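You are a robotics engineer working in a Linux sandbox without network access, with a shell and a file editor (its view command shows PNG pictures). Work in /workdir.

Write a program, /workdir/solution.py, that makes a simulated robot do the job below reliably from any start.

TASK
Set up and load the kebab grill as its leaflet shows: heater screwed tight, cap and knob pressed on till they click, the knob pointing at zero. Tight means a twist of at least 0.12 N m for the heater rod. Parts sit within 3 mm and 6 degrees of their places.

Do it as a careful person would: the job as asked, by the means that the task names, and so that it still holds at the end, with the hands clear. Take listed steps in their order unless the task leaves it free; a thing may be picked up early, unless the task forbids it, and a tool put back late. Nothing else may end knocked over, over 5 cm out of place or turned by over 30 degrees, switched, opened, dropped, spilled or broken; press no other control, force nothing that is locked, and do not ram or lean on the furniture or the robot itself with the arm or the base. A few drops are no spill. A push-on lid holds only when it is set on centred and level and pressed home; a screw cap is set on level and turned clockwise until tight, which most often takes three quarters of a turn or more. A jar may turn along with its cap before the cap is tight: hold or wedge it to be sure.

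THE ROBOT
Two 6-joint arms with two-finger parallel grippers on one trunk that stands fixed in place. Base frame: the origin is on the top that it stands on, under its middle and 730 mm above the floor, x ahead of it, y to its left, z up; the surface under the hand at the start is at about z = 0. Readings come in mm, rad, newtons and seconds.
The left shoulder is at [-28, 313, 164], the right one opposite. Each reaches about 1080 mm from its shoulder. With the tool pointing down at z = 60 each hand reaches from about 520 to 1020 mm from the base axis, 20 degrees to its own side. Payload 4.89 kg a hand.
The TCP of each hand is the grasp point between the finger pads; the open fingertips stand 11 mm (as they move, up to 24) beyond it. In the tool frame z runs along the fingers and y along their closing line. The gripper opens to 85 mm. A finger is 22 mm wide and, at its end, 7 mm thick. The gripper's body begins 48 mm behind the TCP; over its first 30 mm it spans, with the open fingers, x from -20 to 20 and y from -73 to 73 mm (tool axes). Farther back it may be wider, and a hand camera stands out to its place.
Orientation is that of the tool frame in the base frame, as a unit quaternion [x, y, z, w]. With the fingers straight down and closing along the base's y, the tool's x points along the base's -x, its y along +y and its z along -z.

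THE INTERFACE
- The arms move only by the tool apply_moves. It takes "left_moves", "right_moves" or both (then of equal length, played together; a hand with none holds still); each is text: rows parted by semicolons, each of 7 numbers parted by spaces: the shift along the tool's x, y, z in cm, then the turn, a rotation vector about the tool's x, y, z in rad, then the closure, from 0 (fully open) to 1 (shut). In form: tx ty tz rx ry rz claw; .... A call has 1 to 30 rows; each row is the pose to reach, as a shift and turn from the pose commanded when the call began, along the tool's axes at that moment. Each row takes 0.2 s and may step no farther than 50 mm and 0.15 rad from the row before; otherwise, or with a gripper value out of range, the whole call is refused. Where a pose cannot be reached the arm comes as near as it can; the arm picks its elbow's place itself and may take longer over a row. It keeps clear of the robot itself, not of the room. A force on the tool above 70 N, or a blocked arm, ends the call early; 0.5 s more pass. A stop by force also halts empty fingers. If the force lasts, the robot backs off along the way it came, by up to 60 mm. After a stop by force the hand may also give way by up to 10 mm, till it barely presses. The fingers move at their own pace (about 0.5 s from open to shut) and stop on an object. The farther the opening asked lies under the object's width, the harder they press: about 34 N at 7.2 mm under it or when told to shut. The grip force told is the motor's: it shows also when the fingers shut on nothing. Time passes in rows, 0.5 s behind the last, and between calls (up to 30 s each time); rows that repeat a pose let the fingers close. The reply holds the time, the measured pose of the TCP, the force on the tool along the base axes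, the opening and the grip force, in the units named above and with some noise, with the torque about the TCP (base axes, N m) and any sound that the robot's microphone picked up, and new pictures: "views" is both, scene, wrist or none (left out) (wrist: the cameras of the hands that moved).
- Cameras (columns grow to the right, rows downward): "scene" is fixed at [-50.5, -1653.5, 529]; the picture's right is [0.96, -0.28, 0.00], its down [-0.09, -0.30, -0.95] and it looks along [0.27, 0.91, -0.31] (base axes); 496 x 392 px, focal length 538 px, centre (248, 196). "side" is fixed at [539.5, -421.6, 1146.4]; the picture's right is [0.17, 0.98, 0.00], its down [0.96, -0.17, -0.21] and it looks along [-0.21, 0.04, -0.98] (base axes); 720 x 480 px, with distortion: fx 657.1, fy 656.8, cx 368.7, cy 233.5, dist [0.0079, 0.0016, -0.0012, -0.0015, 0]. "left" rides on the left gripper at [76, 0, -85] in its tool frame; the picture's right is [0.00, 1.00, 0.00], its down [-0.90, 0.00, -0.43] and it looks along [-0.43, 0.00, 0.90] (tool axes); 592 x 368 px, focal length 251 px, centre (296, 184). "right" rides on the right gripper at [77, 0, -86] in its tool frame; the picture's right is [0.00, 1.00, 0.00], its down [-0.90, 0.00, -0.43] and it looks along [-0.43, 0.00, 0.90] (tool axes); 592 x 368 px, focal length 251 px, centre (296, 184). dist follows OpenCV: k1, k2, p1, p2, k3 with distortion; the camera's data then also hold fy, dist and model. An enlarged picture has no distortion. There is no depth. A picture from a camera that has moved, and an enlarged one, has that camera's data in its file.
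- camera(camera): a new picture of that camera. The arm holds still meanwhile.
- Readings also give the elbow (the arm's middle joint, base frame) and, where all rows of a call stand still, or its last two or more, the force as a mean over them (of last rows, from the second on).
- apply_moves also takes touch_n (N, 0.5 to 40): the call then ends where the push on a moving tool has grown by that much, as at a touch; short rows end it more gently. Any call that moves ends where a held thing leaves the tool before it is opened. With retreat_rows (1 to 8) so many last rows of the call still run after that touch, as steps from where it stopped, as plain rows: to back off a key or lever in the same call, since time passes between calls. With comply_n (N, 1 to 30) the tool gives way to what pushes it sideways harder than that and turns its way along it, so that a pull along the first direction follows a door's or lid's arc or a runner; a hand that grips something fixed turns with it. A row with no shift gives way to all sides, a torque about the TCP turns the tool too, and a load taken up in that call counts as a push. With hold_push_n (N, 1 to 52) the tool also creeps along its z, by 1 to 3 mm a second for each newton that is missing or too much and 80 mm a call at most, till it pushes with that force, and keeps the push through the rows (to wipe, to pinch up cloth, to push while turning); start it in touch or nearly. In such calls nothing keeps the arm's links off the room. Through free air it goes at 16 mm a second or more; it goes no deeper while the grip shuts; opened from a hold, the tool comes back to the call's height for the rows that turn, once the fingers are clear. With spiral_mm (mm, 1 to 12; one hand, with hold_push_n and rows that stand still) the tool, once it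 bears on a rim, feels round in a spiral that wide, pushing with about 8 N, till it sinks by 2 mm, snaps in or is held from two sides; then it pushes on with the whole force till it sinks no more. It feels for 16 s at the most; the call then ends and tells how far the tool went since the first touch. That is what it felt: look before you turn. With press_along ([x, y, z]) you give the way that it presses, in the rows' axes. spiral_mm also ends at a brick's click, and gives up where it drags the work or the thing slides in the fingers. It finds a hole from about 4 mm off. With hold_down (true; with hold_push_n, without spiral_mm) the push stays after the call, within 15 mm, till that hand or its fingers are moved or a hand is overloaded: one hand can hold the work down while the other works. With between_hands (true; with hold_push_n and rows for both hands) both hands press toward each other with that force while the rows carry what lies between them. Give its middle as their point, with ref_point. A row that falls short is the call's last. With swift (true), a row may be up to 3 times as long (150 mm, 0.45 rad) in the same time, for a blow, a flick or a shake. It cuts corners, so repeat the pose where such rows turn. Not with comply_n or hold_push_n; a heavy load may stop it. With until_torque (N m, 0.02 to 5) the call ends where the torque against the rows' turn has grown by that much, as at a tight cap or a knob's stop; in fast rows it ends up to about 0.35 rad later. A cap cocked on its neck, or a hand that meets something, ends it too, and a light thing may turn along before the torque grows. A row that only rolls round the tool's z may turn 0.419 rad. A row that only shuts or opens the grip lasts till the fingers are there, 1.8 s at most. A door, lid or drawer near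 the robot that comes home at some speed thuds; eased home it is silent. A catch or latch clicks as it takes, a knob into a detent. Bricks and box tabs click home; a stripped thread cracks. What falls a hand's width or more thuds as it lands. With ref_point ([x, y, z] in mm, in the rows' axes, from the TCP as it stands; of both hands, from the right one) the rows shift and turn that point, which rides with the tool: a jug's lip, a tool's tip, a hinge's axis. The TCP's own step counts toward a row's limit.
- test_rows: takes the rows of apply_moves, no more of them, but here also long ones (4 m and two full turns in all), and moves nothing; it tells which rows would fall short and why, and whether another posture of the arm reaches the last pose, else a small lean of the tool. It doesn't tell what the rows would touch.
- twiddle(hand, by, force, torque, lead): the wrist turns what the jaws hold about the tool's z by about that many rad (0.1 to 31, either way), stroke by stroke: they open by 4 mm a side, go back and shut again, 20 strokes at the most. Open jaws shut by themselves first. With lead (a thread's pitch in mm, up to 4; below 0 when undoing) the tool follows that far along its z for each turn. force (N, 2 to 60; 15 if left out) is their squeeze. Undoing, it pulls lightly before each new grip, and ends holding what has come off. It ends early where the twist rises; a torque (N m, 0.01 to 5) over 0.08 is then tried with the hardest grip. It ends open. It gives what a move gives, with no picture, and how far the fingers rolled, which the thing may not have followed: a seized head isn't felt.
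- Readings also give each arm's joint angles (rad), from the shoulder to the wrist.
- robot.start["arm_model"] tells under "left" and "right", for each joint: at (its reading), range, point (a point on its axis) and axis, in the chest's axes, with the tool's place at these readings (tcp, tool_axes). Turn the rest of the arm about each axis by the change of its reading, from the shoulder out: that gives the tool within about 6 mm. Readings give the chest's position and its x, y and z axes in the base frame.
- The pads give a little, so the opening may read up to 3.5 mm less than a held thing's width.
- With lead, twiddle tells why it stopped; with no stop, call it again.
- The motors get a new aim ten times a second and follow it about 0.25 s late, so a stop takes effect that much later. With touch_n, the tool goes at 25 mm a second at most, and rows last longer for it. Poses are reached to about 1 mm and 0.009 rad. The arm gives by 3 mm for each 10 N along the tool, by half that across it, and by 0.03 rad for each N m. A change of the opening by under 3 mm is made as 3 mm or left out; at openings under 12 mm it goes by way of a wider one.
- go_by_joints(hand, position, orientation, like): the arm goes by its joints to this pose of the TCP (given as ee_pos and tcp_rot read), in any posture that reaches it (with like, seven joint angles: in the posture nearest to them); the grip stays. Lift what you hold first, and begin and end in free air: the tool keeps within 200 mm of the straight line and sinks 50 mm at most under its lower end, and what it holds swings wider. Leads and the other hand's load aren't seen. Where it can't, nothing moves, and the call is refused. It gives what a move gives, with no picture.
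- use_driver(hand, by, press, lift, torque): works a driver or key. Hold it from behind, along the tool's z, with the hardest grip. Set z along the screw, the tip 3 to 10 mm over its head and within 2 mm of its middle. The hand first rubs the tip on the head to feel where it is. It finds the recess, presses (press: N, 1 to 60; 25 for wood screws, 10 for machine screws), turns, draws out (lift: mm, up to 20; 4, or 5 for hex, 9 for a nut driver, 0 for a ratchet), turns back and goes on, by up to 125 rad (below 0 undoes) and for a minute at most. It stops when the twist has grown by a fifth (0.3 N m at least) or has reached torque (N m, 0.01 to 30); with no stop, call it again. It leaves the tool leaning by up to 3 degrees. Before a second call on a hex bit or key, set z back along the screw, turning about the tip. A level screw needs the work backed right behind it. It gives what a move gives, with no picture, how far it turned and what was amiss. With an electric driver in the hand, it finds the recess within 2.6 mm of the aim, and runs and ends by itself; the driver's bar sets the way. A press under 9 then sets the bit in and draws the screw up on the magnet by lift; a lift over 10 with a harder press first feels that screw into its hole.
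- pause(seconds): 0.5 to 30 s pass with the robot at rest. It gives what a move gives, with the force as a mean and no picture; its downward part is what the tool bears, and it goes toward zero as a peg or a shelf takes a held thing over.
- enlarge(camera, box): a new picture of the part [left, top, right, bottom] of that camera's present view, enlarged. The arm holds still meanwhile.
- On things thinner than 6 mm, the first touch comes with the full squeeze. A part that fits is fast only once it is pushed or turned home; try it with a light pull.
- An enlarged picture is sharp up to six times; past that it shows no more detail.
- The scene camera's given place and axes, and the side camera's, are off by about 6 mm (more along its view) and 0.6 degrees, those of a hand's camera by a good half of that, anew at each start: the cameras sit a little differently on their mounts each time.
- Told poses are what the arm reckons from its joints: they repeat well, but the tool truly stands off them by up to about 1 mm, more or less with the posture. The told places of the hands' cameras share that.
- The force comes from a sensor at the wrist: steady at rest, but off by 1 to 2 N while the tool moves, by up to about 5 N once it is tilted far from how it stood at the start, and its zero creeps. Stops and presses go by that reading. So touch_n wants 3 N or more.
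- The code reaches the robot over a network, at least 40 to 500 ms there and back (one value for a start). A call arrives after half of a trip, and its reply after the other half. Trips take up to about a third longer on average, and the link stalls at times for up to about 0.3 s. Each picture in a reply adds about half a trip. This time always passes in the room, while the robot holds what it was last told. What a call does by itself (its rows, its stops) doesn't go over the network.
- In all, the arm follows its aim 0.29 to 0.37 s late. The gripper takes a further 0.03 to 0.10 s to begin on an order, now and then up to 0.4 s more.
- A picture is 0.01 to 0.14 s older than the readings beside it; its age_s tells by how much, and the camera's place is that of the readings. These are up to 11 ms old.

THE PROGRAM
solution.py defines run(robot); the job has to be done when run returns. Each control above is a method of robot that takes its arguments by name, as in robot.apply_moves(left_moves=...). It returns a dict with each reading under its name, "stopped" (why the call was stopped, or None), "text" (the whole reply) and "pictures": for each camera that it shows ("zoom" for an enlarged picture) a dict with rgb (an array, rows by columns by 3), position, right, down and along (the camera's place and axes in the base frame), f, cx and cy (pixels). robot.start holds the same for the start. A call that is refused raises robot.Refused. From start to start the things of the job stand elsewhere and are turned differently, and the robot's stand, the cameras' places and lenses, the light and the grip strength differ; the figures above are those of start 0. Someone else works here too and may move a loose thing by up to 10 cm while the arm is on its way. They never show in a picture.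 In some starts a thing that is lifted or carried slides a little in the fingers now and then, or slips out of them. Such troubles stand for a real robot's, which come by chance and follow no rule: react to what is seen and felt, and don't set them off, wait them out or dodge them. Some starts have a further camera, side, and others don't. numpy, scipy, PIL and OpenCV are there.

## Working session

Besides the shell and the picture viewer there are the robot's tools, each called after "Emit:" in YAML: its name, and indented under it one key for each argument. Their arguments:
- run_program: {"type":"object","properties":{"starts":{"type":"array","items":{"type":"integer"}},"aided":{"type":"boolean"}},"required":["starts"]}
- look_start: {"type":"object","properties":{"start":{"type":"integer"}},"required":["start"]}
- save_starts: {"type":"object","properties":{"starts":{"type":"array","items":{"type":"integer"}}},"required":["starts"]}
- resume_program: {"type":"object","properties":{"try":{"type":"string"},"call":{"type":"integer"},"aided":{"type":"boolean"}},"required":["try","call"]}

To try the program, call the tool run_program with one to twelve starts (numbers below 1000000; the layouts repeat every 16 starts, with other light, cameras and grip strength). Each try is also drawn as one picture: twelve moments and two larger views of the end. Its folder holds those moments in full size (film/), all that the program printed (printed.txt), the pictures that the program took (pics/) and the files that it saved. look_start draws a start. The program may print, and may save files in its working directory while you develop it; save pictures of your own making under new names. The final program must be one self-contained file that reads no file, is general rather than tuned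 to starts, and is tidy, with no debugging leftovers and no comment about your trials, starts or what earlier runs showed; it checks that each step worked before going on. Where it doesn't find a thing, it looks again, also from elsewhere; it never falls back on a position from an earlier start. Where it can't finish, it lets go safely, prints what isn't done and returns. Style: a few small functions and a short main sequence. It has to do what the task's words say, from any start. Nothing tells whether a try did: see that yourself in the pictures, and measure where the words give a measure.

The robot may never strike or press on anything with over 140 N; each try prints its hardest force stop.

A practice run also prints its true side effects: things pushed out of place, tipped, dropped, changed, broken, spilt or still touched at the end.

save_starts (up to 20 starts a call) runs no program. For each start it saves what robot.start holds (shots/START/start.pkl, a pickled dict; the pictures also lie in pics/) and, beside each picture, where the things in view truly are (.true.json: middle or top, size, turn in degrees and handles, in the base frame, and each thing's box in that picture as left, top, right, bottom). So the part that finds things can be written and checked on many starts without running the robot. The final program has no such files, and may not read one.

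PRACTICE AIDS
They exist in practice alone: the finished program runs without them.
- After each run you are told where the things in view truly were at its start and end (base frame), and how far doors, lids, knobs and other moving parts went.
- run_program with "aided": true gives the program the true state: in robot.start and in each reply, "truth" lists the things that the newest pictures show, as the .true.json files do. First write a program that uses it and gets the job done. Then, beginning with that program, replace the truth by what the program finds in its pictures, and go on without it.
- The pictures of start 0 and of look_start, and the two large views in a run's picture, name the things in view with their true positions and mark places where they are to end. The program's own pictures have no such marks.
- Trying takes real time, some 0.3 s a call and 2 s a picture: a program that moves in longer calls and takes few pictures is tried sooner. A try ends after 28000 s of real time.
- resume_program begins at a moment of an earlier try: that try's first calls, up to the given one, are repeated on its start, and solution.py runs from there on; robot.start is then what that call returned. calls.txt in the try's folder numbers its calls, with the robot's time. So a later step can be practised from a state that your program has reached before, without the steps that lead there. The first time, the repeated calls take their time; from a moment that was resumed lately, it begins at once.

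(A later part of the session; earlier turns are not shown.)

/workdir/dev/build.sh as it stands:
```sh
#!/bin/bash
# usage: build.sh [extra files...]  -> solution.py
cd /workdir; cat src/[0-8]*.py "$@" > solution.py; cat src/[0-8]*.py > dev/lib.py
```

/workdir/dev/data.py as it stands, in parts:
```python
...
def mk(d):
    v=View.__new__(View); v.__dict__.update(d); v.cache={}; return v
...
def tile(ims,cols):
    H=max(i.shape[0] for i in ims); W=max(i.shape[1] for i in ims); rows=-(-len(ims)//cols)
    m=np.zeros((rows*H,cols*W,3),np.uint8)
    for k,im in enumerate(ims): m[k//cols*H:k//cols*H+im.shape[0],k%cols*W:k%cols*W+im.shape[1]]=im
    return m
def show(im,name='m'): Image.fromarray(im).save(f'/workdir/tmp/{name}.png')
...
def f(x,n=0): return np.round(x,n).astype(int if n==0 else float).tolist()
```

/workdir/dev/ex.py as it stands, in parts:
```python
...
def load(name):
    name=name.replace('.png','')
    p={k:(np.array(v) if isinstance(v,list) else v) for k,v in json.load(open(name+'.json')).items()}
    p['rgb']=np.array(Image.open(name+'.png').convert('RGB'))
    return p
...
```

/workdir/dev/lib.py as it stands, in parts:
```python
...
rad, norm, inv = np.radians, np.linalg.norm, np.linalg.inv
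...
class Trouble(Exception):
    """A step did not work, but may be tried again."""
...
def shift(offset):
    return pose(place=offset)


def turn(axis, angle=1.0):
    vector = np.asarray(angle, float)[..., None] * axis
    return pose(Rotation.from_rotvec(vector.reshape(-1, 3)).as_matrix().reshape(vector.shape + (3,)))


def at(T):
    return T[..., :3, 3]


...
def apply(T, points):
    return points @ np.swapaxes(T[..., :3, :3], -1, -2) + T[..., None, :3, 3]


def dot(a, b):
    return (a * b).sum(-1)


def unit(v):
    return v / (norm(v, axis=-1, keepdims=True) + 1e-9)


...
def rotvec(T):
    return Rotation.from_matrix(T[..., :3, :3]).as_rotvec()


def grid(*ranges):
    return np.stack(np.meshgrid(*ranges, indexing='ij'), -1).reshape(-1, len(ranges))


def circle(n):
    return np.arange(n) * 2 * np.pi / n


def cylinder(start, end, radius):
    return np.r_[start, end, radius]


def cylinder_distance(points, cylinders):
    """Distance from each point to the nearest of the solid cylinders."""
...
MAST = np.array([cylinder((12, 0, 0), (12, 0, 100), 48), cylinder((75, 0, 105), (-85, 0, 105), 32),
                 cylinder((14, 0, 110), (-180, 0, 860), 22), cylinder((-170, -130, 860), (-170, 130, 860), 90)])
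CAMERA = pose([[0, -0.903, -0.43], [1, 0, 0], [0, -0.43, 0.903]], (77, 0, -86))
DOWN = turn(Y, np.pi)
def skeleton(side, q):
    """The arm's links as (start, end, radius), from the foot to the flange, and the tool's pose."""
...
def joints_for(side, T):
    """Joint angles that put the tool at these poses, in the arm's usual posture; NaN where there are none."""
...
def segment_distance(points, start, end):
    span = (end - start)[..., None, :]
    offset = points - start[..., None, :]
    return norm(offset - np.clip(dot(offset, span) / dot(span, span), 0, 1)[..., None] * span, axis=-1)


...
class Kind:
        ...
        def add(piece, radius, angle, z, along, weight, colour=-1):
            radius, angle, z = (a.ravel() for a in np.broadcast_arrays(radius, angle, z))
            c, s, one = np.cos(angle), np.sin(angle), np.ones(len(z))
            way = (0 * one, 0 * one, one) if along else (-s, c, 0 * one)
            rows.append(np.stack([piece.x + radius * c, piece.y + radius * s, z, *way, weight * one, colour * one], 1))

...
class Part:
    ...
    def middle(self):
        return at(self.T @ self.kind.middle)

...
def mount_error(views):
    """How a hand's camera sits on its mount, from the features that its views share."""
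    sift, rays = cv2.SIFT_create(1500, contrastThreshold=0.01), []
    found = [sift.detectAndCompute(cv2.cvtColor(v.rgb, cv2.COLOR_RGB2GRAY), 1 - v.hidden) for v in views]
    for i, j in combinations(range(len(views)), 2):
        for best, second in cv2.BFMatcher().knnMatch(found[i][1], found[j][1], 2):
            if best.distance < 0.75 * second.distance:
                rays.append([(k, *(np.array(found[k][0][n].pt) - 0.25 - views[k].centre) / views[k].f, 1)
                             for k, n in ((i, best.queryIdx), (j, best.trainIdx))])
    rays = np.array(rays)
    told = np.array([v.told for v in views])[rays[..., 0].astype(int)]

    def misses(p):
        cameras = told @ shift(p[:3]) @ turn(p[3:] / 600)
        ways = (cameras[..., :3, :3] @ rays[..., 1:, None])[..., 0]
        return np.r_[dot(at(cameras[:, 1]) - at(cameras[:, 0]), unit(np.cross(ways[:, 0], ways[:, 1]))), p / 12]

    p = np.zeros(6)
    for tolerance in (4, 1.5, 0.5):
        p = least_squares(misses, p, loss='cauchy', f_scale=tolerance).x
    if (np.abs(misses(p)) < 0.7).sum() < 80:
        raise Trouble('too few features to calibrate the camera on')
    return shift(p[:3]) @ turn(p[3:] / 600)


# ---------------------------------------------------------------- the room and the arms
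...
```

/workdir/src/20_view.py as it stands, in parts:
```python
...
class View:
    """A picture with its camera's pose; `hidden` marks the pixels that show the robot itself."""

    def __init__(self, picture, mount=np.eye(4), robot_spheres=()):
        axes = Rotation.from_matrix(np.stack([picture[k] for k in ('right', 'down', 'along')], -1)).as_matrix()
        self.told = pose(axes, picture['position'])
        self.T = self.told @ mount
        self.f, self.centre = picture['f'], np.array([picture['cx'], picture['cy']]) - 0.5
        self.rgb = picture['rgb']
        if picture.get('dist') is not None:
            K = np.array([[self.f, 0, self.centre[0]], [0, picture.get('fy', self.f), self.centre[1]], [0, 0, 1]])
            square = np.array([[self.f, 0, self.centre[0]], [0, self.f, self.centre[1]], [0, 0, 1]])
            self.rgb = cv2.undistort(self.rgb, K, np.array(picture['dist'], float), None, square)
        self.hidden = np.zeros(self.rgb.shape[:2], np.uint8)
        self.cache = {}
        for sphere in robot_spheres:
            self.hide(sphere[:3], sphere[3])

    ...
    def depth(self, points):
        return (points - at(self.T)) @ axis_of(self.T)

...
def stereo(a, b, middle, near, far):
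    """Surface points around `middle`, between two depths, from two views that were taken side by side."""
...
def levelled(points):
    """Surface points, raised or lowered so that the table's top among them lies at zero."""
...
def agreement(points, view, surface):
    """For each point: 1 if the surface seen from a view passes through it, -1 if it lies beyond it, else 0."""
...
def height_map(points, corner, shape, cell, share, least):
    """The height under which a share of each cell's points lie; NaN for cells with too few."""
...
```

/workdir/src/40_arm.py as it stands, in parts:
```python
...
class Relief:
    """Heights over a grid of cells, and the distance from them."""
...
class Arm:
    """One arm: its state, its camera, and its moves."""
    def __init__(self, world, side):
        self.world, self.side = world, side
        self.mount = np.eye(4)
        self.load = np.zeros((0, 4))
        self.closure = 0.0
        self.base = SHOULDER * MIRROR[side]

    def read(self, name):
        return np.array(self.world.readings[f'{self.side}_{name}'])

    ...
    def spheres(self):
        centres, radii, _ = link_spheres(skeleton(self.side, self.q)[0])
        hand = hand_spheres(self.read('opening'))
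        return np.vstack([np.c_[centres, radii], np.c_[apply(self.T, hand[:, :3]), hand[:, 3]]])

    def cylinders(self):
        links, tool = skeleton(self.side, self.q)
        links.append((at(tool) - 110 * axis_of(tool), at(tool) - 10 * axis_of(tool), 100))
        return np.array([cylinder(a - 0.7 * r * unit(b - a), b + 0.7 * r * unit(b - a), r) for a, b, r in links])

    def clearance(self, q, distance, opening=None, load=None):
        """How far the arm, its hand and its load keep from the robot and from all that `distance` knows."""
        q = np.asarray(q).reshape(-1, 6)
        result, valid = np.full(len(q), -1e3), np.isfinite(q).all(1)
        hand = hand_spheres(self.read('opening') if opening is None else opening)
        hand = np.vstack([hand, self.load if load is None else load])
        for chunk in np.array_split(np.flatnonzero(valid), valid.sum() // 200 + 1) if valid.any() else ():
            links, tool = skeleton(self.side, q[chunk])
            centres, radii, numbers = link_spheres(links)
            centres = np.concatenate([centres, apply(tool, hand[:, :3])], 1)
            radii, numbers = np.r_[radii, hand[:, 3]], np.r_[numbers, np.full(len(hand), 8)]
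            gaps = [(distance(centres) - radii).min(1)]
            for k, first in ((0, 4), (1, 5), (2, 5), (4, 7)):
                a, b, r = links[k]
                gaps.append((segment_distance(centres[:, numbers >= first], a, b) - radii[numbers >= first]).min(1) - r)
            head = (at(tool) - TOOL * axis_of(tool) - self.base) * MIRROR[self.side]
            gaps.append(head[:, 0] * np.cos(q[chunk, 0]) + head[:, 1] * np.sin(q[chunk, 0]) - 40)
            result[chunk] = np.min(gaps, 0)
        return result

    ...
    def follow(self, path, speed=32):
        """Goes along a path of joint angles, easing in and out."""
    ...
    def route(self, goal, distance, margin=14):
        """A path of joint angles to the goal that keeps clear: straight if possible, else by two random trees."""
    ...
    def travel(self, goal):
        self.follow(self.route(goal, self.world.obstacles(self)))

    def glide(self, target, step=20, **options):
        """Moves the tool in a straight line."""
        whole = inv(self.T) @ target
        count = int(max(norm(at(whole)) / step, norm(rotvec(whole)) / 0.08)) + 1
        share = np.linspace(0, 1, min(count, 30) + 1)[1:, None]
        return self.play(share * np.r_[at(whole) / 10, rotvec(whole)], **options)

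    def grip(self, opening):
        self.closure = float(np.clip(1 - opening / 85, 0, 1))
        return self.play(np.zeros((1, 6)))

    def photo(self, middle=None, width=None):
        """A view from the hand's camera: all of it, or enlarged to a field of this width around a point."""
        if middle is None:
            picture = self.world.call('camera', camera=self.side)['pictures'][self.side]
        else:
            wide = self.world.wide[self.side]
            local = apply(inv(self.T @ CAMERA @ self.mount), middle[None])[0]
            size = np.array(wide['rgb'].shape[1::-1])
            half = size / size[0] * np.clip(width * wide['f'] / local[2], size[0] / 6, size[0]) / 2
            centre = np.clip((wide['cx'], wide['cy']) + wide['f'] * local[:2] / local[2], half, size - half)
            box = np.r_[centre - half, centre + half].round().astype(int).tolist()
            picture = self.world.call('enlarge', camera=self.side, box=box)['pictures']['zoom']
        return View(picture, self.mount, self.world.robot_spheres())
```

View /workdir/tmp/m.png

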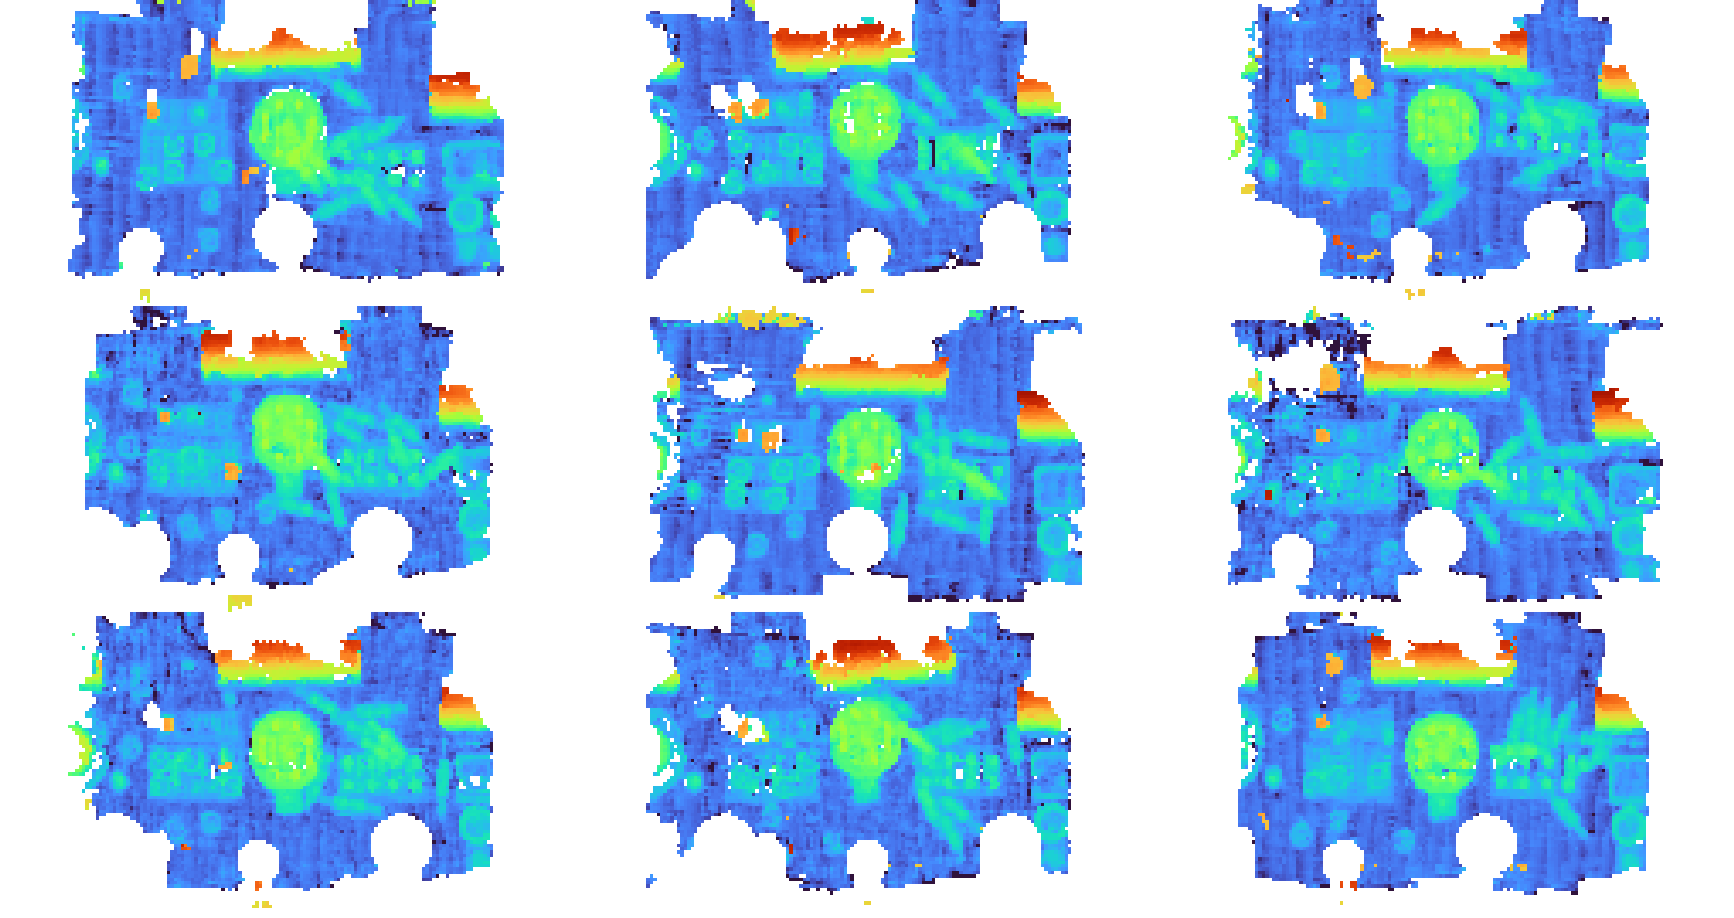

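```bash
cd /workdir && python3 - <<'EOF'
s=open('src/40_arm.py').read()
s=s.replace('''        self.mount = np.eye(4)
''','''        self.mount, self.calibrated = np.eye(4), False
''')
s=s.replace('''        return np.vstack([np.c_[centres, radii], np.c_[apply(self.T, hand[:, :3]), hand[:, 3]]])

    def cylinders(self):
        links, tool = skeleton(self.side, self.q)
''','''        foot = [(*self.base[:2], z, 74) for z in (0, 50, 100, 164)]
        return np.vstack([foot, np.c_[centres, radii + 4], np.c_[apply(self.T, hand[:, :3]), hand[:, 3]]])

    def cylinders(self, q):
        links, tool = skeleton(self.side, q)
''')
s=s.replace('''        return np.array([cylinder(a - 0.7 * r * unit(b - a), b + 0.7 * r * unit(b - a), r) for a, b, r in links])
''','''        return np.array([cylinder(a - 0.7 * r * unit(b - a), b + 0.7 * r * unit(b - a), r) for a, b, r in links])

    def resting(self):
        """Joint angles that keep the arm up, with its shoulder turned off the table as far as there is room."""
        options = [np.array([yaw, -0.4, 0.9, 0.5, np.pi / 2, yaw]) for yaw in (1.5, 1.1, 0.7, self.q[0])]
        room = self.clearance(options, self.world.obstacles(self, np.zeros((0, 7))), 85, ())
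        return next((q for q, gap in zip(options, room) if gap > 15), options[-1])

    def rest(self):
        if np.abs(self.q - self.resting()).max() > 0.1:
            self.travel(self.resting())
''')
s=s.replace("hand = np.vstack([hand, self.load if load is None else load])","hand = np.vstack([hand, np.reshape(self.load if load is None else load, (-1, 4))])")
s=s.replace("self.follow(self.route(goal, self.world.obstacles(self)))","self.follow(self.route(goal, self.world.obstacles(self, self.other.cylinders(self.other.q))))")
open('src/40_arm.py','w').write(s)
EOF
cat > src/50_world.py <<'EOF'


class World:
    """The robot, and all that it knows of the table."""
    CORNER, CELLS, CELL, UNSEEN = np.array([-300, -1500]), (110, 260), 10, 300

    def __init__(self, robot):
        self.robot, self.readings = robot, dict(robot.start)
        self.wide = dict(robot.start['pictures'])
        self.left, self.right = self.arms = [Arm(self, 'left'), Arm(self, 'right')]
        self.parts, self.views, self.scans = [], [], []
        self.points, self.votes = np.zeros((0, 3)), np.zeros(0)
        self.bounds = np.array([[-420, -1300], [720, 560]], float)
        self.map_room()

    def call(self, name, **arguments):
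        try:
            reply = getattr(self.robot, name)(**arguments)
        except self.robot.Refused as refusal:
            raise Trouble(f'{name} was refused: {refusal}')
        self.readings.update(reply)
        return reply

    def all(self, kind):
        return [part for part in self.parts if part.kind is kind]

    def robot_spheres(self):
        mast = [(*(c[:3] + (c[3:6] - c[:3]) * t), c[6] + 3) for c in MAST[:3]
                for t in np.linspace(0, 1, int(norm(c[3:6] - c[:3]) / 25))]
        return np.vstack([mast] + [arm.spheres() for arm in self.arms])

    def scan(self, a, b, middle):
        """Adds what two views show of the table's things to the map; what a view sees through is taken back."""
        surface = stereo(a, b, middle, 0.4 * a.depth(middle), a.depth(middle) + middle[2] + 80)
        surface = levelled(surface) if a.depth(middle) > 500 else surface
        self.scans.append((a, surface))
        fresh = surface[::3][surface[::3, 2] > -15]
        for sphere in self.robot_spheres():
            if sphere[2] - sphere[3] < self.UNSEEN:
                fresh = fresh[norm(fresh - sphere[:3], axis=1) > sphere[3] + 22]
        self.votes = np.r_[self.votes + agreement(self.points, a, surface), sum(agreement(fresh, *s) for s in self.scans)]
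        self.points = np.vstack([self.points, fresh])

    def map_room(self):
        """Builds the relief of all that is not a known part; what no view has reached counts as high."""
        for part in self.parts:
            near = np.flatnonzero(norm(self.points - part.middle, axis=1) < part.kind.length + 2 * part.kind.radius)
            self.points[near[cylinder_distance(self.points[near], part.solids()) < 14], 2] = 0
        heights = height_map(self.points[self.votes >= 2], self.CORNER, self.CELLS, self.CELL, 0.75, 3)
        places = self.CORNER + self.CELL * grid(*map(np.arange, self.CELLS)).reshape(*self.CELLS, 2)
        seen = ndimage.binary_fill_holes(ndimage.binary_closing(np.isfinite(heights), iterations=2))
        far = np.min([norm(places - arm.base[:2], axis=-1) for arm in self.arms], 0) > 300
        heights = ndimage.grey_opening(np.nan_to_num(heights), 2)
        heights[~seen & far & (places[..., 0] > 250)] = self.UNSEEN
        self.room = Relief(np.where(heights > 20, heights, -1), self.CORNER, self.CELL, 100)

    def obstacles(self, arm, other=None, without=(), floor=None):
        """The distance function of all that an arm has to keep clear of; the other arm rests unless it is given."""
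        other = arm.other.cylinders(arm.other.resting()) if other is None else other
        solids = np.vstack([MAST, other] + [p.solids() for p in self.parts if p not in without])

        def distance(points):
            inside = np.minimum(points[..., :2] - self.bounds[0], self.bounds[1] - points[..., :2]).min(-1)
            gaps = [inside, cylinder_distance(points, solids), points[..., 2]]
            return np.min(gaps + [relief.distance(points) for relief in (self.room, floor) if relief], 0)
        return distance

    def stations(self, arm, middle, distance, base, wish):
        """Pairs of joint angles from which an arm's camera sees a point, with their costs."""
        angles = grid(rad([0, 18, 36]), circle(8), circle(12))
        angles = angles[(angles[:, 0] > 0) | (angles[:, 1] == 0)]
        sights = turn(Z, angles[:, 1]) @ turn(Y, angles[:, 0]) @ turn(Z, angles[:, 2] - angles[:, 1]) @ DOWN
        tools = [shift(middle) @ sights @ shift([s * base / 2, 0, -distance]) @ turn(X, -rad(11)) @ inv(CAMERA)
                 for s in (-1, 1)]
        q = joints_for(arm.side, np.stack(tools, 1))
        cost = wish(sights) + 0.5 * np.abs(q[:, 0] - arm.q) @ (1, 1, 1, 0.5, 0.5, 0.3)
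        return [(cost[k], arm, q[k]) for k in np.flatnonzero(np.abs(q[:, 0] - q[:, 1]).max(1) < 0.7)]

    def look(self, middle, distance, widths, arms=None, base=60, wish=lambda sights: 12 * (1 + sights[:, 2, 2])):
        """Takes a hand's camera to where it sees a point well; gives that arm and its views, from one place or two."""
        arms = arms or self.arms
        clear = {arm: self.obstacles(arm) for arm in arms}
        options = [(cost + more / 30, arm, q) for arm in arms for more in (0, 70, 160)
                   for cost, arm, q in self.stations(arm, middle, distance + more, base, wish)]
        for _, arm, q in sorted(options, key=lambda option: option[0]):
            if arm.clearance(q, clear[arm], 85).min() > 15 and self.in_sight(arm, q, middle):
                break
        else:
            raise Trouble('no place to look from')
        arm.grip(85) if arm.closure else None
        views = []
        for k in range(2 if base else 1):
            arm.follow([arm.q, q[1]]) if k else arm.travel(q[0])
            self.call('pause', seconds=0.5)
            views += [arm.photo(middle, width) for width in widths]
        return arm, views

    def in_sight(self, arm, q, middle):
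        links, tools = skeleton(arm.side, q)
        line = middle + (at(tools @ CAMERA)[:, None] - middle) * np.linspace(0.2, 0.9, 12)[:, None]
        own = min((segment_distance(line, a, b) - r).min() for a, b, r in links[:6])
        return min(own, cylinder_distance(line, np.vstack([MAST, arm.other.cylinders(arm.other.q)])).min()) > 15

    def calibrate(self, arm, middle):
        """Finds how the arm's camera sits, from views of one spot from all round."""
        views = []
        for k in range(5):
            wanted = turn(Z, 2.5 * k) @ turn(Y, rad(27)) @ turn(Z, -1.25 * k) @ DOWN
            views += self.look(middle, 300, [520], [arm], 0, lambda sights: 12 * norm(rotvec(inv(wanted) @ sights), axis=1))[1]
        arm.mount, arm.calibrated = mount_error(views), True
        return views
EOF
python3 - <<'EOF'
s=open('/workdir/src/40_arm.py').read()
s=s.replace('''    def photo(self, middle=None, width=None):
        """A view from the hand's camera: all of it, or enlarged to a field of this width around a point."""
        if middle is None:''','''    def photo(self, middle=None, width=None):
        """A view from the hand's camera: all of it, or enlarged to a field of this width around a point."""
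        if width is None:''')
s=s.replace("return View(picture, self.mount, self.world.robot_spheres())","return View(picture, self, self.world.robot_spheres())")
open('/workdir/src/40_arm.py','w').write(s)
s=open('/workdir/src/20_view.py').read()
s=s.replace("def __init__(self, picture, mount=np.eye(4), robot_spheres=()):","def __init__(self, picture, arm, robot_spheres):")
s=s.replace("        self.T = self.told @ mount\n","        self.side, self.T = arm.side, self.told @ arm.mount\n")
a=s.index("        if picture.get('dist')"); b=s.index("        self.hidden = np.zeros")
s=s[:a]+s[b:]
open('/workdir/src/20_view.py','w').write(s)
EOF
cat > dev/m_collect.py <<'EOF'

import pickle, time
HAND={0:dict(heater=(406,396,80),cap=(411,260,15),knob=(474,221,10),tube=(543,288,65)),
      5:dict(heater=(414,366,80),cap=(341,295,20),knob=(399,159,20),tube=(186,510,23)),
      7:dict(heater=(417,351,80),cap=(419,216,20),knob=(450,145,20),tube=(206,222,30)),
      12:dict(heater=(409,358,80),cap=(587,224,15),knob=(356,227,13),tube=(385,308,75))}
def run(robot):
    tr=robot.start['truth']
    g=np.array([t for t in tr if t['name']=='grill base'][0]['centre'])+32.5*X; gy=g[1]
    s={-430:0,-399:5,-499:7,5:12}[int(gy)]
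    w=World(robot); out={}
    w.bounds[1,1]=max(gy+900,540)
    for arm in w.arms: arm.glide(shift(100*Z)@arm.T, 30)
    for arm in w.arms: arm.travel(np.array([arm.q[0], -0.15, 1.15, 1.0, np.pi / 2, arm.q[0]]))
    far=w.left if gy<-300 else w.right
    for k,dy in enumerate((390,130,-130,-390)):
        arm=far if dy>0 else w.right
        if arm is w.right: w.left.rest()
        m=np.array([320,gy+dy,0.])
        arm,v=w.look(m,560,[None,740],[arm],70,lambda s: 12*(1+s[:,2,2])+8*(1-np.abs(s[:,0,0])))
        w.scan(v[0],v[2],m); w.scan(v[1],v[3],m); out[k]=v
    w.map_room(); out['room']=w.room.heights
    def save(): pickle.dump({k:([x.__dict__ for x in v] if isinstance(v,list) else v) for k,v in out.items()},open('views.pkl','wb'))
    for arm in (w.right,w.left):
        arm.other.rest()
        t=time.time()
        out['cal'+arm.side]=w.calibrate(arm,np.array([340,np.clip(gy+(-150 if arm is w.right else 250),*((-700,-150) if arm is w.right else (-100,600))),20.]))
        print(arm.side,at(arm.mount).round(1),np.degrees(rotvec(arm.mount)).round(2),round(time.time()-t))
    todo=[(n,np.add(p,gy*Y)) for n,p in HAND[s].items()]
    todo+=[(f'cup{i}',np.array(t['centre'])) for i,t in enumerate(tr) if t['name']=='drip cup'][:3]
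    todo+=[('grill',g*(1,1,0)+60*Z),('panel',g*(1,1,0)+(-141,0,40))]
    todo+=[(f'skewer{i}',np.array(t['centre'])) for i,t in enumerate(tr) if t['name']=='lamb skewer'][:4]
    for n,p in todo:
        arm=w.left if p[1]>-150 else w.right
        try:
            arm.other.rest()
            _,v=w.look(p,250,[200 if n[:3] in('cup','cap','kno','pan') else 320],[arm])
            if n[:3] not in ('ske',) and n not in ('cup1',):
                v+=w.look(p,250,[200 if n[:3] in('cup','cap','kno','pan') else 320],[arm],0,lambda s:12*np.abs(s[:,2,2]+0.8))[1]
            out[n]=v
        except Trouble as e: print(n,e)
        save()
EOF
dev/build.sh dev/m_collect.py; python3 - <<'EOF'
import sys; sys.path.insert(0,'/workdir/dev')
from data import *
st=pickle.load(open('/workdir/shots/0/start.pkl','rb'))
class R: start=st
w=World(R()); print(w.left.resting(),w.right.resting(), len(w.robot_spheres()))
t=time.time(); p=w.right.route(w.right.resting(),w.obstacles(w.right,w.left.cylinders(w.left.q))); print(len(p),time.time()-t)
EOF
```

```text
[ 0.69 -0.4   0.9   0.5   1.57  0.69] [ 1.5  -0.4   0.9   0.5   1.57  1.5 ] 230
2 0.012600183486938477
```

Emit:
run_program:
  starts: [0,5,7,12]
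  aided: true

```text
start 0: the program crashed; ended at 27 s after 17 calls; force stops 0; side effects: none; picture: runs/012_start0/film.png
truly, at the start (base frame, mm): grill base middle [333.0, -430.0, 38.0], turned -92.0 degrees; drip cup middle [240.0, -243.0, 19.0], turned 90.0 degrees; lamb skewer middle [145.0, -753.0, 17.0], turned 135.0 degrees; drip cup middle [481.0, 47.0, 9.0], turned 11.0 degrees; lamb skewer middle [357.0, -692.0, 16.0], turned -149.0 degrees; drip cup middle [41.0, -205.0, 9.0], turned 142.0 degrees; lamb skewer middle [225.0, -494.0, 35.0], turned -116.0 degrees; drip cup middle [320.0, -188.0, 19.0], turned -97.0 degrees; lamb skewer middle [254.0, -531.0, 40.0], turned 6.0 degrees; drip cup middle [240.0, -100.0, 19.0], turned 90.0 degrees; lamb skewer middle [168.0, -674.0, 22.0], turned 126.0 degrees; drip cup middle [316.0, -101.0, 19.0], turned 90.0 degrees; lamb skewer middle [473.0, -596.0, 15.0], turned -34.0 degrees; drip cup middle [155.0, -206.0, 9.0], turned 5.0 degrees; lamb skewer middle [143.0, -564.0, 15.0], turned 25.0 degrees; drip cup middle [218.0, -24.0, 19.0], turned -119.0 degrees
truly, at the end (base frame, mm): grill base middle [333.0, -430.0, 38.0], turned -92.0 degrees; drip cup middle [240.0, -243.0, 19.0], turned 90.0 degrees; lamb skewer middle [145.0, -753.0, 17.0], turned 135.0 degrees; drip cup middle [481.0, 47.0, 9.0], turned 11.0 degrees; lamb skewer middle [357.0, -692.0, 16.0], turned -149.0 degrees; drip cup middle [41.0, -205.0, 9.0], turned 142.0 degrees; lamb skewer middle [225.0, -494.0, 35.0], turned -116.0 degrees; drip cup middle [320.0, -188.0, 19.0], turned -97.0 degrees; lamb skewer middle [254.0, -531.0, 40.0], turned 6.0 degrees; drip cup middle [240.0, -100.0, 19.0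], turned 90.0 degrees; lamb skewer middle [168.0, -674.0, 22.0], turned 126.0 degrees; drip cup middle [316.0, -101.0, 19.0], turned 90.0 degrees; lamb skewer middle [473.0, -596.0, 15.0], turned -34.0 degrees; drip cup middle [155.0, -206.0, 9.0], turned 5.0 degrees; lamb skewer middle [143.0, -564.0, 15.0], turned 25.0 degrees; drip cup middle [218.0, -24.0, 19.0], turned -119.0 degrees
Traceback (most recent call last):
  File "solution.py", line 822, in run
    arm,v=w.look(m,560,[None,740],[arm],70,lambda s: 12*(1+s[:,2,2])+8*(1-np.abs(s[:,0,0])))
          ~~~~~~^^^^^^^^^^^^^^^^^^^^^^^^^^^^^^^^^^^^^^^^^^^^^^^^^^^^^^^^^^^^^^^^^^^^^^^^^^^^
  File "solution.py", line 784, in look
    arm.follow([arm.q, q[1]]) if k else arm.travel(q[0])
    ~~~~~~~~~~^^^^^^^^^^^^^^^
  File "solution.py", line 631, in follow
    raise Trouble(f"the {self.side} arm was held up: {reply['stopped']}")
<run_path>.Trouble: the left arm was held up: None

start 5: the program crashed; ended at 33 s after 21 calls; force stops 0; side effects: none; picture: runs/012_start5/film.png
truly, at the start (base frame, mm): grill base middle [336.0, -399.0, 38.0], turned -89.0 degrees; drip cup middle [237.0, -225.0, 19.0], turned 90.0 degrees; lamb skewer middle [401.0, -579.0, 15.0], turned 82.0 degrees; drip cup middle [528.0, -88.0, 9.0], turned 102.0 degrees; lamb skewer middle [308.0, -605.0, 31.0], turned -107.0 degrees; drip cup middle [237.0, -154.0, 19.0], turned 90.0 degrees; lamb skewer middle [389.0, -650.0, 16.0], turned -55.0 degrees; drip cup middle [109.0, -307.0, 9.0], turned -160.0 degrees; lamb skewer middle [207.0, -717.0, 25.0], turned -179.0 degrees; drip cup middle [306.0, -27.0, 19.0], turned 41.0 degrees; lamb skewer middle [165.0, -542.0, 15.0], turned -22.0 degrees; drip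 cup middle [138.0, -210.0, 9.0], turned 97.0 degrees; lamb skewer middle [276.0, -724.0, 51.0], turned 138.0 degrees; drip cup middle [15.0, -115.0, 9.0], turned 107.0 degrees; lamb skewer middle [223.0, -529.0, 23.0], turned -35.0 degrees; drip cup middle [420.0, 70.0, 9.0], turned -75.0 degrees
truly, at the end (base frame, mm): grill base middle [336.0, -399.0, 38.0], turned -89.0 degrees; drip cup middle [237.0, -225.0, 19.0], turned 90.0 degrees; lamb skewer middle [401.0, -579.0, 15.0], turned 82.0 degrees; drip cup middle [528.0, -88.0, 9.0], turned 102.0 degrees; lamb skewer middle [308.0, -605.0, 31.0], turned -107.0 degrees; drip cup middle [237.0, -154.0, 19.0], turned 90.0 degrees; lamb skewer middle [389.0, -650.0, 16.0], turned -55.0 degrees; drip cup middle [109.0, -307.0, 9.0], turned -160.0 degrees; lamb skewer middle [207.0, -717.0, 25.0], turned -179.0 degrees; drip cup middle [306.0, -27.0, 19.0], turned 41.0 degrees; lamb skewer middle [165.0, -542.0, 15.0], turned -22.0 degrees; drip cup middle [138.0, -210.0, 9.0], turned 97.0 degrees; lamb skewer middle [276.0, -724.0, 51.0], turned 138.0 degrees; drip cup middle [15.0, -115.0, 9.0], turned 107.0 degrees; lamb skewer middle [223.0, -529.0, 23.0], turned -35.0 degrees; drip cup middle [420.0, 70.0, 9.0], turned -75.0 degrees
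Traceback (most recent call last):
  File "solution.py", line 820, in run
    if arm is w.right: w.left.rest()
                       ~~~~~~~~~~~^^
  File "solution.py", line 588, in rest
    self.travel(self.resting())
    ~~~~~~~~~~~^^^^^^^^^^^^^^^^
  File "solution.py", line 666, in travel
    self.follow(self.route(goal, self.world.obstacles(self, self.other.cylinders(self.other.q))))
    ~~~~~~~~~~~^^^^^^^^^^^^^^^^^^^^^^^^^^^^^^^^^^^^^^^^^^^^^^^^^^^^^^^^^^^^^^^^^^^^^^^^^^^^^^^^^^
  File "solution.py", line 631, in follow
    raise Trouble(f"the {self.side} arm was held up: {reply['stopped']}")
<run_path>.Trouble: the left arm was held up: None

start 7: the program ran to its end; ended at 279 s after 165 calls; force stops 0; side effects: none; picture: runs/012_start7/film.png
truly, at the start (base frame, mm): grill base middle [349.0, -499.0, 38.0], turned -89.0 degrees; drip cup middle [237.0, -325.0, 19.0], turned 90.0 degrees; lamb skewer middle [162.0, -908.0, 15.0], turned -98.0 degrees; lamb skewer middle [225.0, -781.0, 29.0], turned 142.0 degrees; drip cup middle [333.0, -22.0, 9.0], turned 110.0 degrees; lamb skewer middle [365.0, -830.0, 15.0], turned 173.0 degrees; drip cup middle [317.0, -198.0, 19.0], turned -27.0 degrees; lamb skewer middle [176.0, -754.0, 32.0], turned 120.0 degrees; drip cup middle [528.0, -137.0, 9.0], turned -79.0 degrees; lamb skewer middle [361.0, -726.0, 21.0], turned -45.0 degrees; drip cup middle [460.0, -43.0, 9.0], turned -16.0 degrees; lamb skewer middle [118.0, -707.0, 15.0], turned 20.0 degrees; drip cup middle [211.0, -140.0, 19.0], turned 148.0 degrees; lamb skewer middle [430.0, -726.0, 15.0], turned -23.0 degrees; drip cup middle [333.0, -100.0, 19.0], turned -3.0 degrees; lamb skewer middle [207.0, -611.0, 15.0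], turned 125.0 degrees
truly, at the end (base frame, mm): grill base middle [349.0, -499.0, 38.0], turned -89.0 degrees; drip cup middle [237.0, -325.0, 19.0], turned 90.0 degrees; lamb skewer middle [162.0, -908.0, 15.0], turned -98.0 degrees; drip cup middle [332.0, -340.0, 19.0], turned 94.0 degrees; lamb skewer middle [225.0, -781.0, 29.0], turned 142.0 degrees; drip cup middle [333.0, -22.0, 9.0], turned 110.0 degrees; lamb skewer middle [365.0, -830.0, 15.0], turned 173.0 degrees; drip cup middle [317.0, -198.0, 19.0], turned -27.0 degrees; lamb skewer middle [176.0, -754.0, 32.0], turned 120.0 degrees; drip cup middle [528.0, -137.0, 9.0], turned -79.0 degrees; lamb skewer middle [361.0, -726.0, 21.0], turned -45.0 degrees; drip cup middle [460.0, -43.0, 9.0], turned -16.0 degrees; lamb skewer middle [118.0, -707.0, 15.0], turned 20.0 degrees; drip cup middle [211.0, -140.0, 19.0], turned 148.0 degrees; lamb skewer middle [430.0, -726.0, 15.0], turned -23.0 degrees; drip cup middle [333.0, -100.0, 19.0], turned -3.0 degrees
right [  0.9 -57.7 294.9] [-1.69 28.37  0.07] 17
left [  1.  -59.5 295.9] [ 1.31  4.96 -0.12] 22
cup6 the left arm was held up: stopped in row 27 (left hand): the arm was blocked (forearm on something outside); the commanded pose is now the measured one
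grill the left arm was held up: stopped in row 4 (left hand): the arm was blocked (forearm on something outside); the commanded pose is now the measured one

start 12: the program ran to its end; ended at 363 s after 176 calls; force stops 0; side effects: none; picture: runs/012_start12/film.png
truly, at the start (base frame, mm): grill base middle [342.0, 5.0, 38.0], turned -90.0 degrees; drip cup middle [268.0, 370.0, 19.0], turned -60.0 degrees; lamb skewer middle [100.0, -240.0, 15.0], turned 115.0 degrees; drip cup middle [313.0, 175.0, 19.0], turned 90.0 degrees; lamb skewer middle [382.0, -269.0, 15.0], turned 20.0 degrees; drip cup middle [237.0, 246.0, 19.0], turned 90.0 degrees; lamb skewer middle [352.0, -434.0, 15.0], turned -80.0 degrees; drip cup middle [74.0, 103.0, 9.0], turned -130.0 degrees; lamb skewer middle [162.0, -260.0, 15.0], turned 141.0 degrees; drip cup middle [156.0, 281.0, 9.0], turned 143.0 degrees; lamb skewer middle [392.0, -205.0, 15.0], turned -161.0 degrees; drip cup middle [620.0, 307.0, 9.0], turned -179.0 degrees; lamb skewer middle [171.0, -181.0, 20.0], turned -68.0 degrees; drip cup middle [47.0, 257.0, 9.0], turned -154.0 degrees; lamb skewer middle [467.0, -83.0, 15.0], turned -28.0 degrees; drip cup middle [471.0, 472.0, 9.0], turned -10.0 degrees
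truly, at the end (base frame, mm): grill base middle [342.0, 5.0, 38.0], turned -90.0 degrees; drip cup middle [267.0, 375.0, 19.0], turned -63.0 degrees; lamb skewer middle [100.0, -240.0, 15.0], turned 115.0 degrees; drip cup middle [313.0, 175.0, 19.0], turned 90.0 degrees; lamb skewer middle [382.0, -269.0, 15.0], turned 20.0 degrees; drip cup middle [237.0, 246.0, 19.0], turned 90.0 degrees; lamb skewer middle [352.0, -434.0, 15.0], turned -80.0 degrees; drip cup middle [74.0, 103.0, 9.0], turned -130.0 degrees; lamb skewer middle [162.0, -260.0, 15.0], turned 141.0 degrees; drip cup middle [156.0, 281.0, 9.0], turned 143.0 degrees; lamb skewer middle [392.0, -205.0, 15.0], turned -161.0 degrees; drip cup middle [620.0, 307.0, 9.0], turned -179.0 degrees; lamb skewer middle [171.0, -181.0, 20.0], turned -68.0 degrees; drip cup middle [47.0, 257.0, 9.0], turned -154.0 degrees; lamb skewer middle [467.0, -83.0, 15.0], turned -28.0 degrees; drip cup middle [471.0, 472.0, 9.0], turned -10.0 degrees
right [  0.5 -57.7 295.4] [-2.27 -6.58  0.05] 20
left [  0.7 -58.2 295.9] [-4.881e+01  3.000e-02 -7.000e-02] 20
```

```bash
cd /workdir && tail -4 runs/012_start0/calls.txt | cut -c1-700; echo; tail -3 runs/012_start5/calls.txt | cut -c1-900; echo; grep -n -i "block\|leant" runs/012_start7/calls.txt runs/012_start12/calls.txt | cut -c1-400; head -c 600 runs/012_start0/calls.txt
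```

```text
14 25.4 s pause
15 25.4 s camera
16 25.5 s enlarge
17 27.1 s apply_moves

19 30.6 s camera
20 30.9 s enlarge
21 32.5 s apply_moves

1 1.6 s apply_moves
2 3.3 s apply_moves
3 6.4 s apply_moves
4 8.9 s apply_moves
5 12.8 s apply_moves
6 13.9 s pause
7 13.9 s camera
8 14.0 s enlarge
9 15.8 s apply_moves
10 16.9 s pause
11 16.9 s camera
12 17.0 s enlarge
13 24.3 s apply_moves
14 25.4 s pause
15 25.4 s camera
16 25.5 s enlarge
17 27.1 s apply_moves
```

View /workdir/runs/012_start7/film.png

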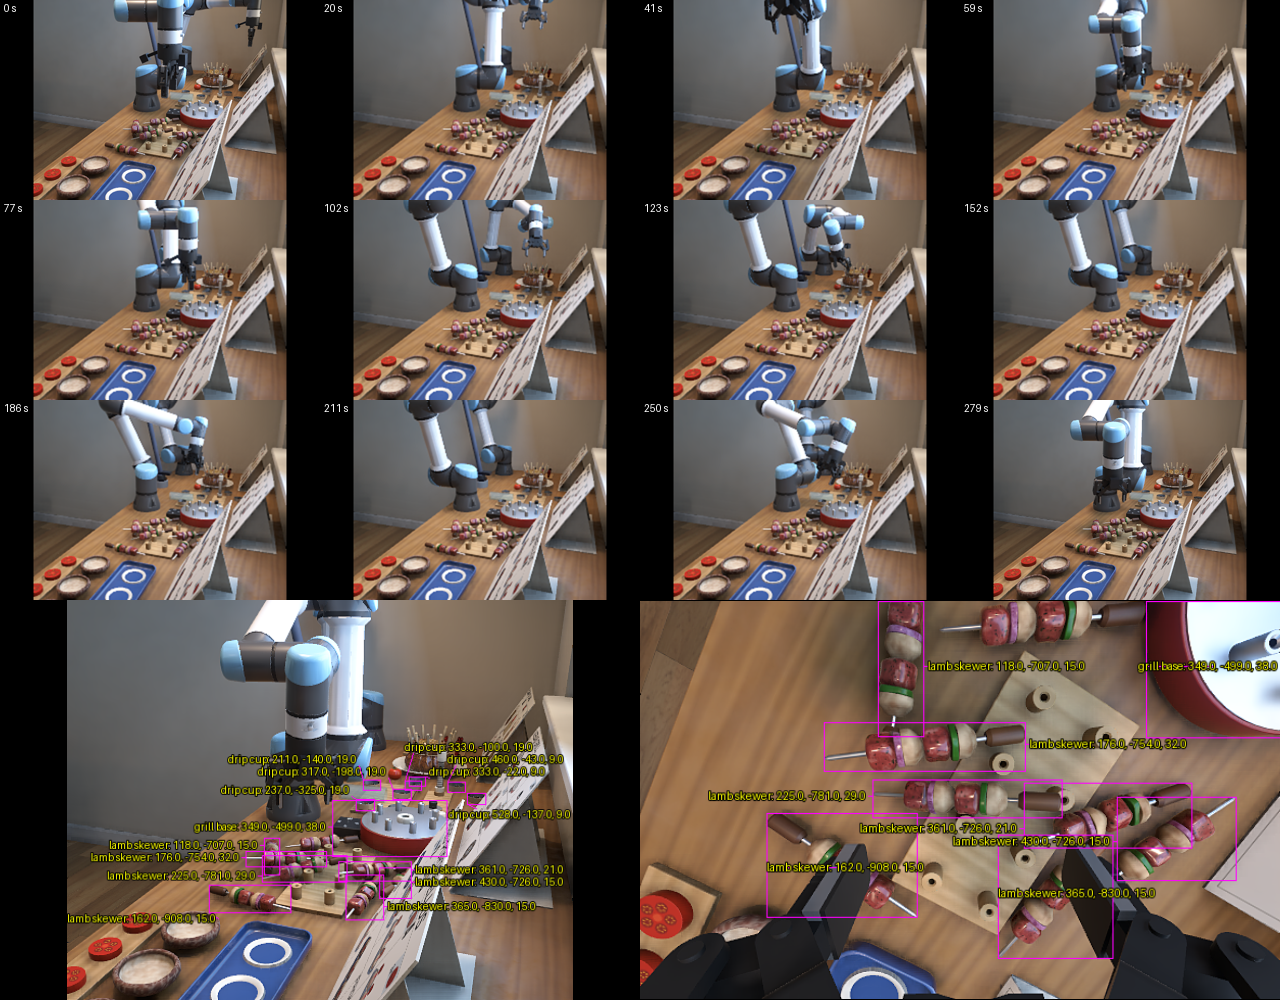

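```bash
cd /workdir && python3 - <<'EOF'
s=open('src/30_see.py').read()
a=s.index("    def misses(p):"); 
s=s[:a]+'''    def misses(p):
        cameras = told @ shift(p[:3]) @ turn(p[3:] / 600)
        ways = (cameras[..., :3, :3] @ rays[..., 1:, None])[..., 0]
        planes = np.cross(unit(at(cameras[:, 1]) - at(cameras[:, 0]))[:, None], ways)
        return 400 * dot(planes[:, 0], ways[:, 1]) / norm(planes, axis=(1, 2))

    p = np.zeros(6)
    for tolerance in (4, 1.5, 0.5):
        p = least_squares(lambda p: np.r_[np.arctan(misses(p) / tolerance), p / 6], p).x
    if (np.abs(misses(p)) < 0.7).sum() < 80:
        raise Trouble('too few features to calibrate the camera on')
    return shift(p[:3]) @ turn(p[3:] / 600)
'''
open('src/30_see.py','w').write(s)
EOF
dev/build.sh; cat >> dev/data.py <<'EOF'
def load(run):
    d=pickle.load(open(f'/workdir/runs/{run}/views.pkl','rb'))
    return {k:([mk(x) for x in v] if isinstance(v,list) else v) for k,v in d.items()}
EOF
cat > tmp/t.py <<'EOF'
import sys; sys.path.insert(0,'/workdir/dev')
from data import *
import lib,inspect
src=inspect.getsource(lib.mount_error).replace("    if (np.abs","    m=np.abs(misses(p)); print('   n',len(m),(m<0.7).sum(),np.median(m[m<2]).round(2),end=' ')\n    if 0 and (np.abs")
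exec(src,lib.__dict__)
ims=[]
for r in ('012_start7','012_start12'):
    d=load(r)
    for side in ('right','left'):
        v=d['cal'+side]; ims+=[x.rgb[::2,::2] for x in v]
        for sub in (range(5),(0,1,2,3),(1,2,3,4),(0,2,4)):
            t=time.time()
            M=lib.mount_error([v[i] for i in sub]); print(r,side,sub,f(at(M),1),f(np.degrees(rotvec(M)),2),round(time.time()-t,1))
show(tile(ims,5))
EOF
python3 tmp/t.py
```

```text
   n 799 316 0.3 012_start7 right range(0, 5) [-2.9, 1.5, -0.3] [-0.15, 0.17, 0.03] 0.7
   n 435 160 0.32 012_start7 right (0, 1, 2, 3) [-2.8, 1.6, 0.1] [-0.12, 0.14, 0.13] 0.5
   n 485 196 0.28 012_start7 right (1, 2, 3, 4) [-3.8, 0.8, 0.7] [-0.25, 0.39, -0.22] 0.5
   n 244 92 0.3 012_start7 right (0, 2, 4) [-3.5, 1.2, -0.3] [-0.22, 0.21, 0.17] 0.3
   n 420 38 0.61 012_start7 left range(0, 5) [-3.4, 0.6, -1.1] [-0.21, 0.24, -0.78] 0.6
   n 261 25 0.67 012_start7 left (0, 1, 2, 3) [-1.5, 2.0, -0.3] [0.07, -0.11, -0.73] 0.4
   n 217 24 0.67 012_start7 left (1, 2, 3, 4) [-5.8, 0.8, 1.3] [-0.11, 0.54, -0.12] 0.4
   n 142 15 0.59 012_start7 left (0, 2, 4) [-7.8, 2.4, 0.8] [-0.07, 0.29, 0.68] 0.3
   n 729 245 0.29 012_start12 right range(0, 5) [6.0, 1.5, -2.2] [0.08, -0.13, 0.43] 0.8
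   n 471 176 0.28 012_start12 right (0, 1, 2, 3) [6.2, 1.4, -2.7] [0.06, -0.13, 0.29] 0.6
   n 386 106 0.25 012_start12 right (1, 2, 3, 4) [5.9, 1.1, 0.3] [0.1, -0.12, 0.48] 0.6
   n 268 123 0.28 012_start12 right (0, 2, 4) [6.2, 0.6, -0.6] [-0.02, -0.11, 0.21] 0.4
   n 481 65 0.66 012_start12 left range(0, 5) [1.2, 1.0, 1.2] [0.33, -0.36, -0.09] 0.6
   n 310 44 0.61 012_start12 left (0, 1, 2, 3) [-3.4, -2.4, 0.1] [-0.31, 0.46, -0.19] 0.5
   n 340 55 0.62 012_start12 left (1, 2, 3, 4) [1.2, 1.1, 0.8] [0.32, -0.36, -0.08] 0.5
   n 113 14 0.81 012_start12 left (0, 2, 4) [1.7, 1.3, 0.6] [0.47, -0.28, -0.49] 0.4
```

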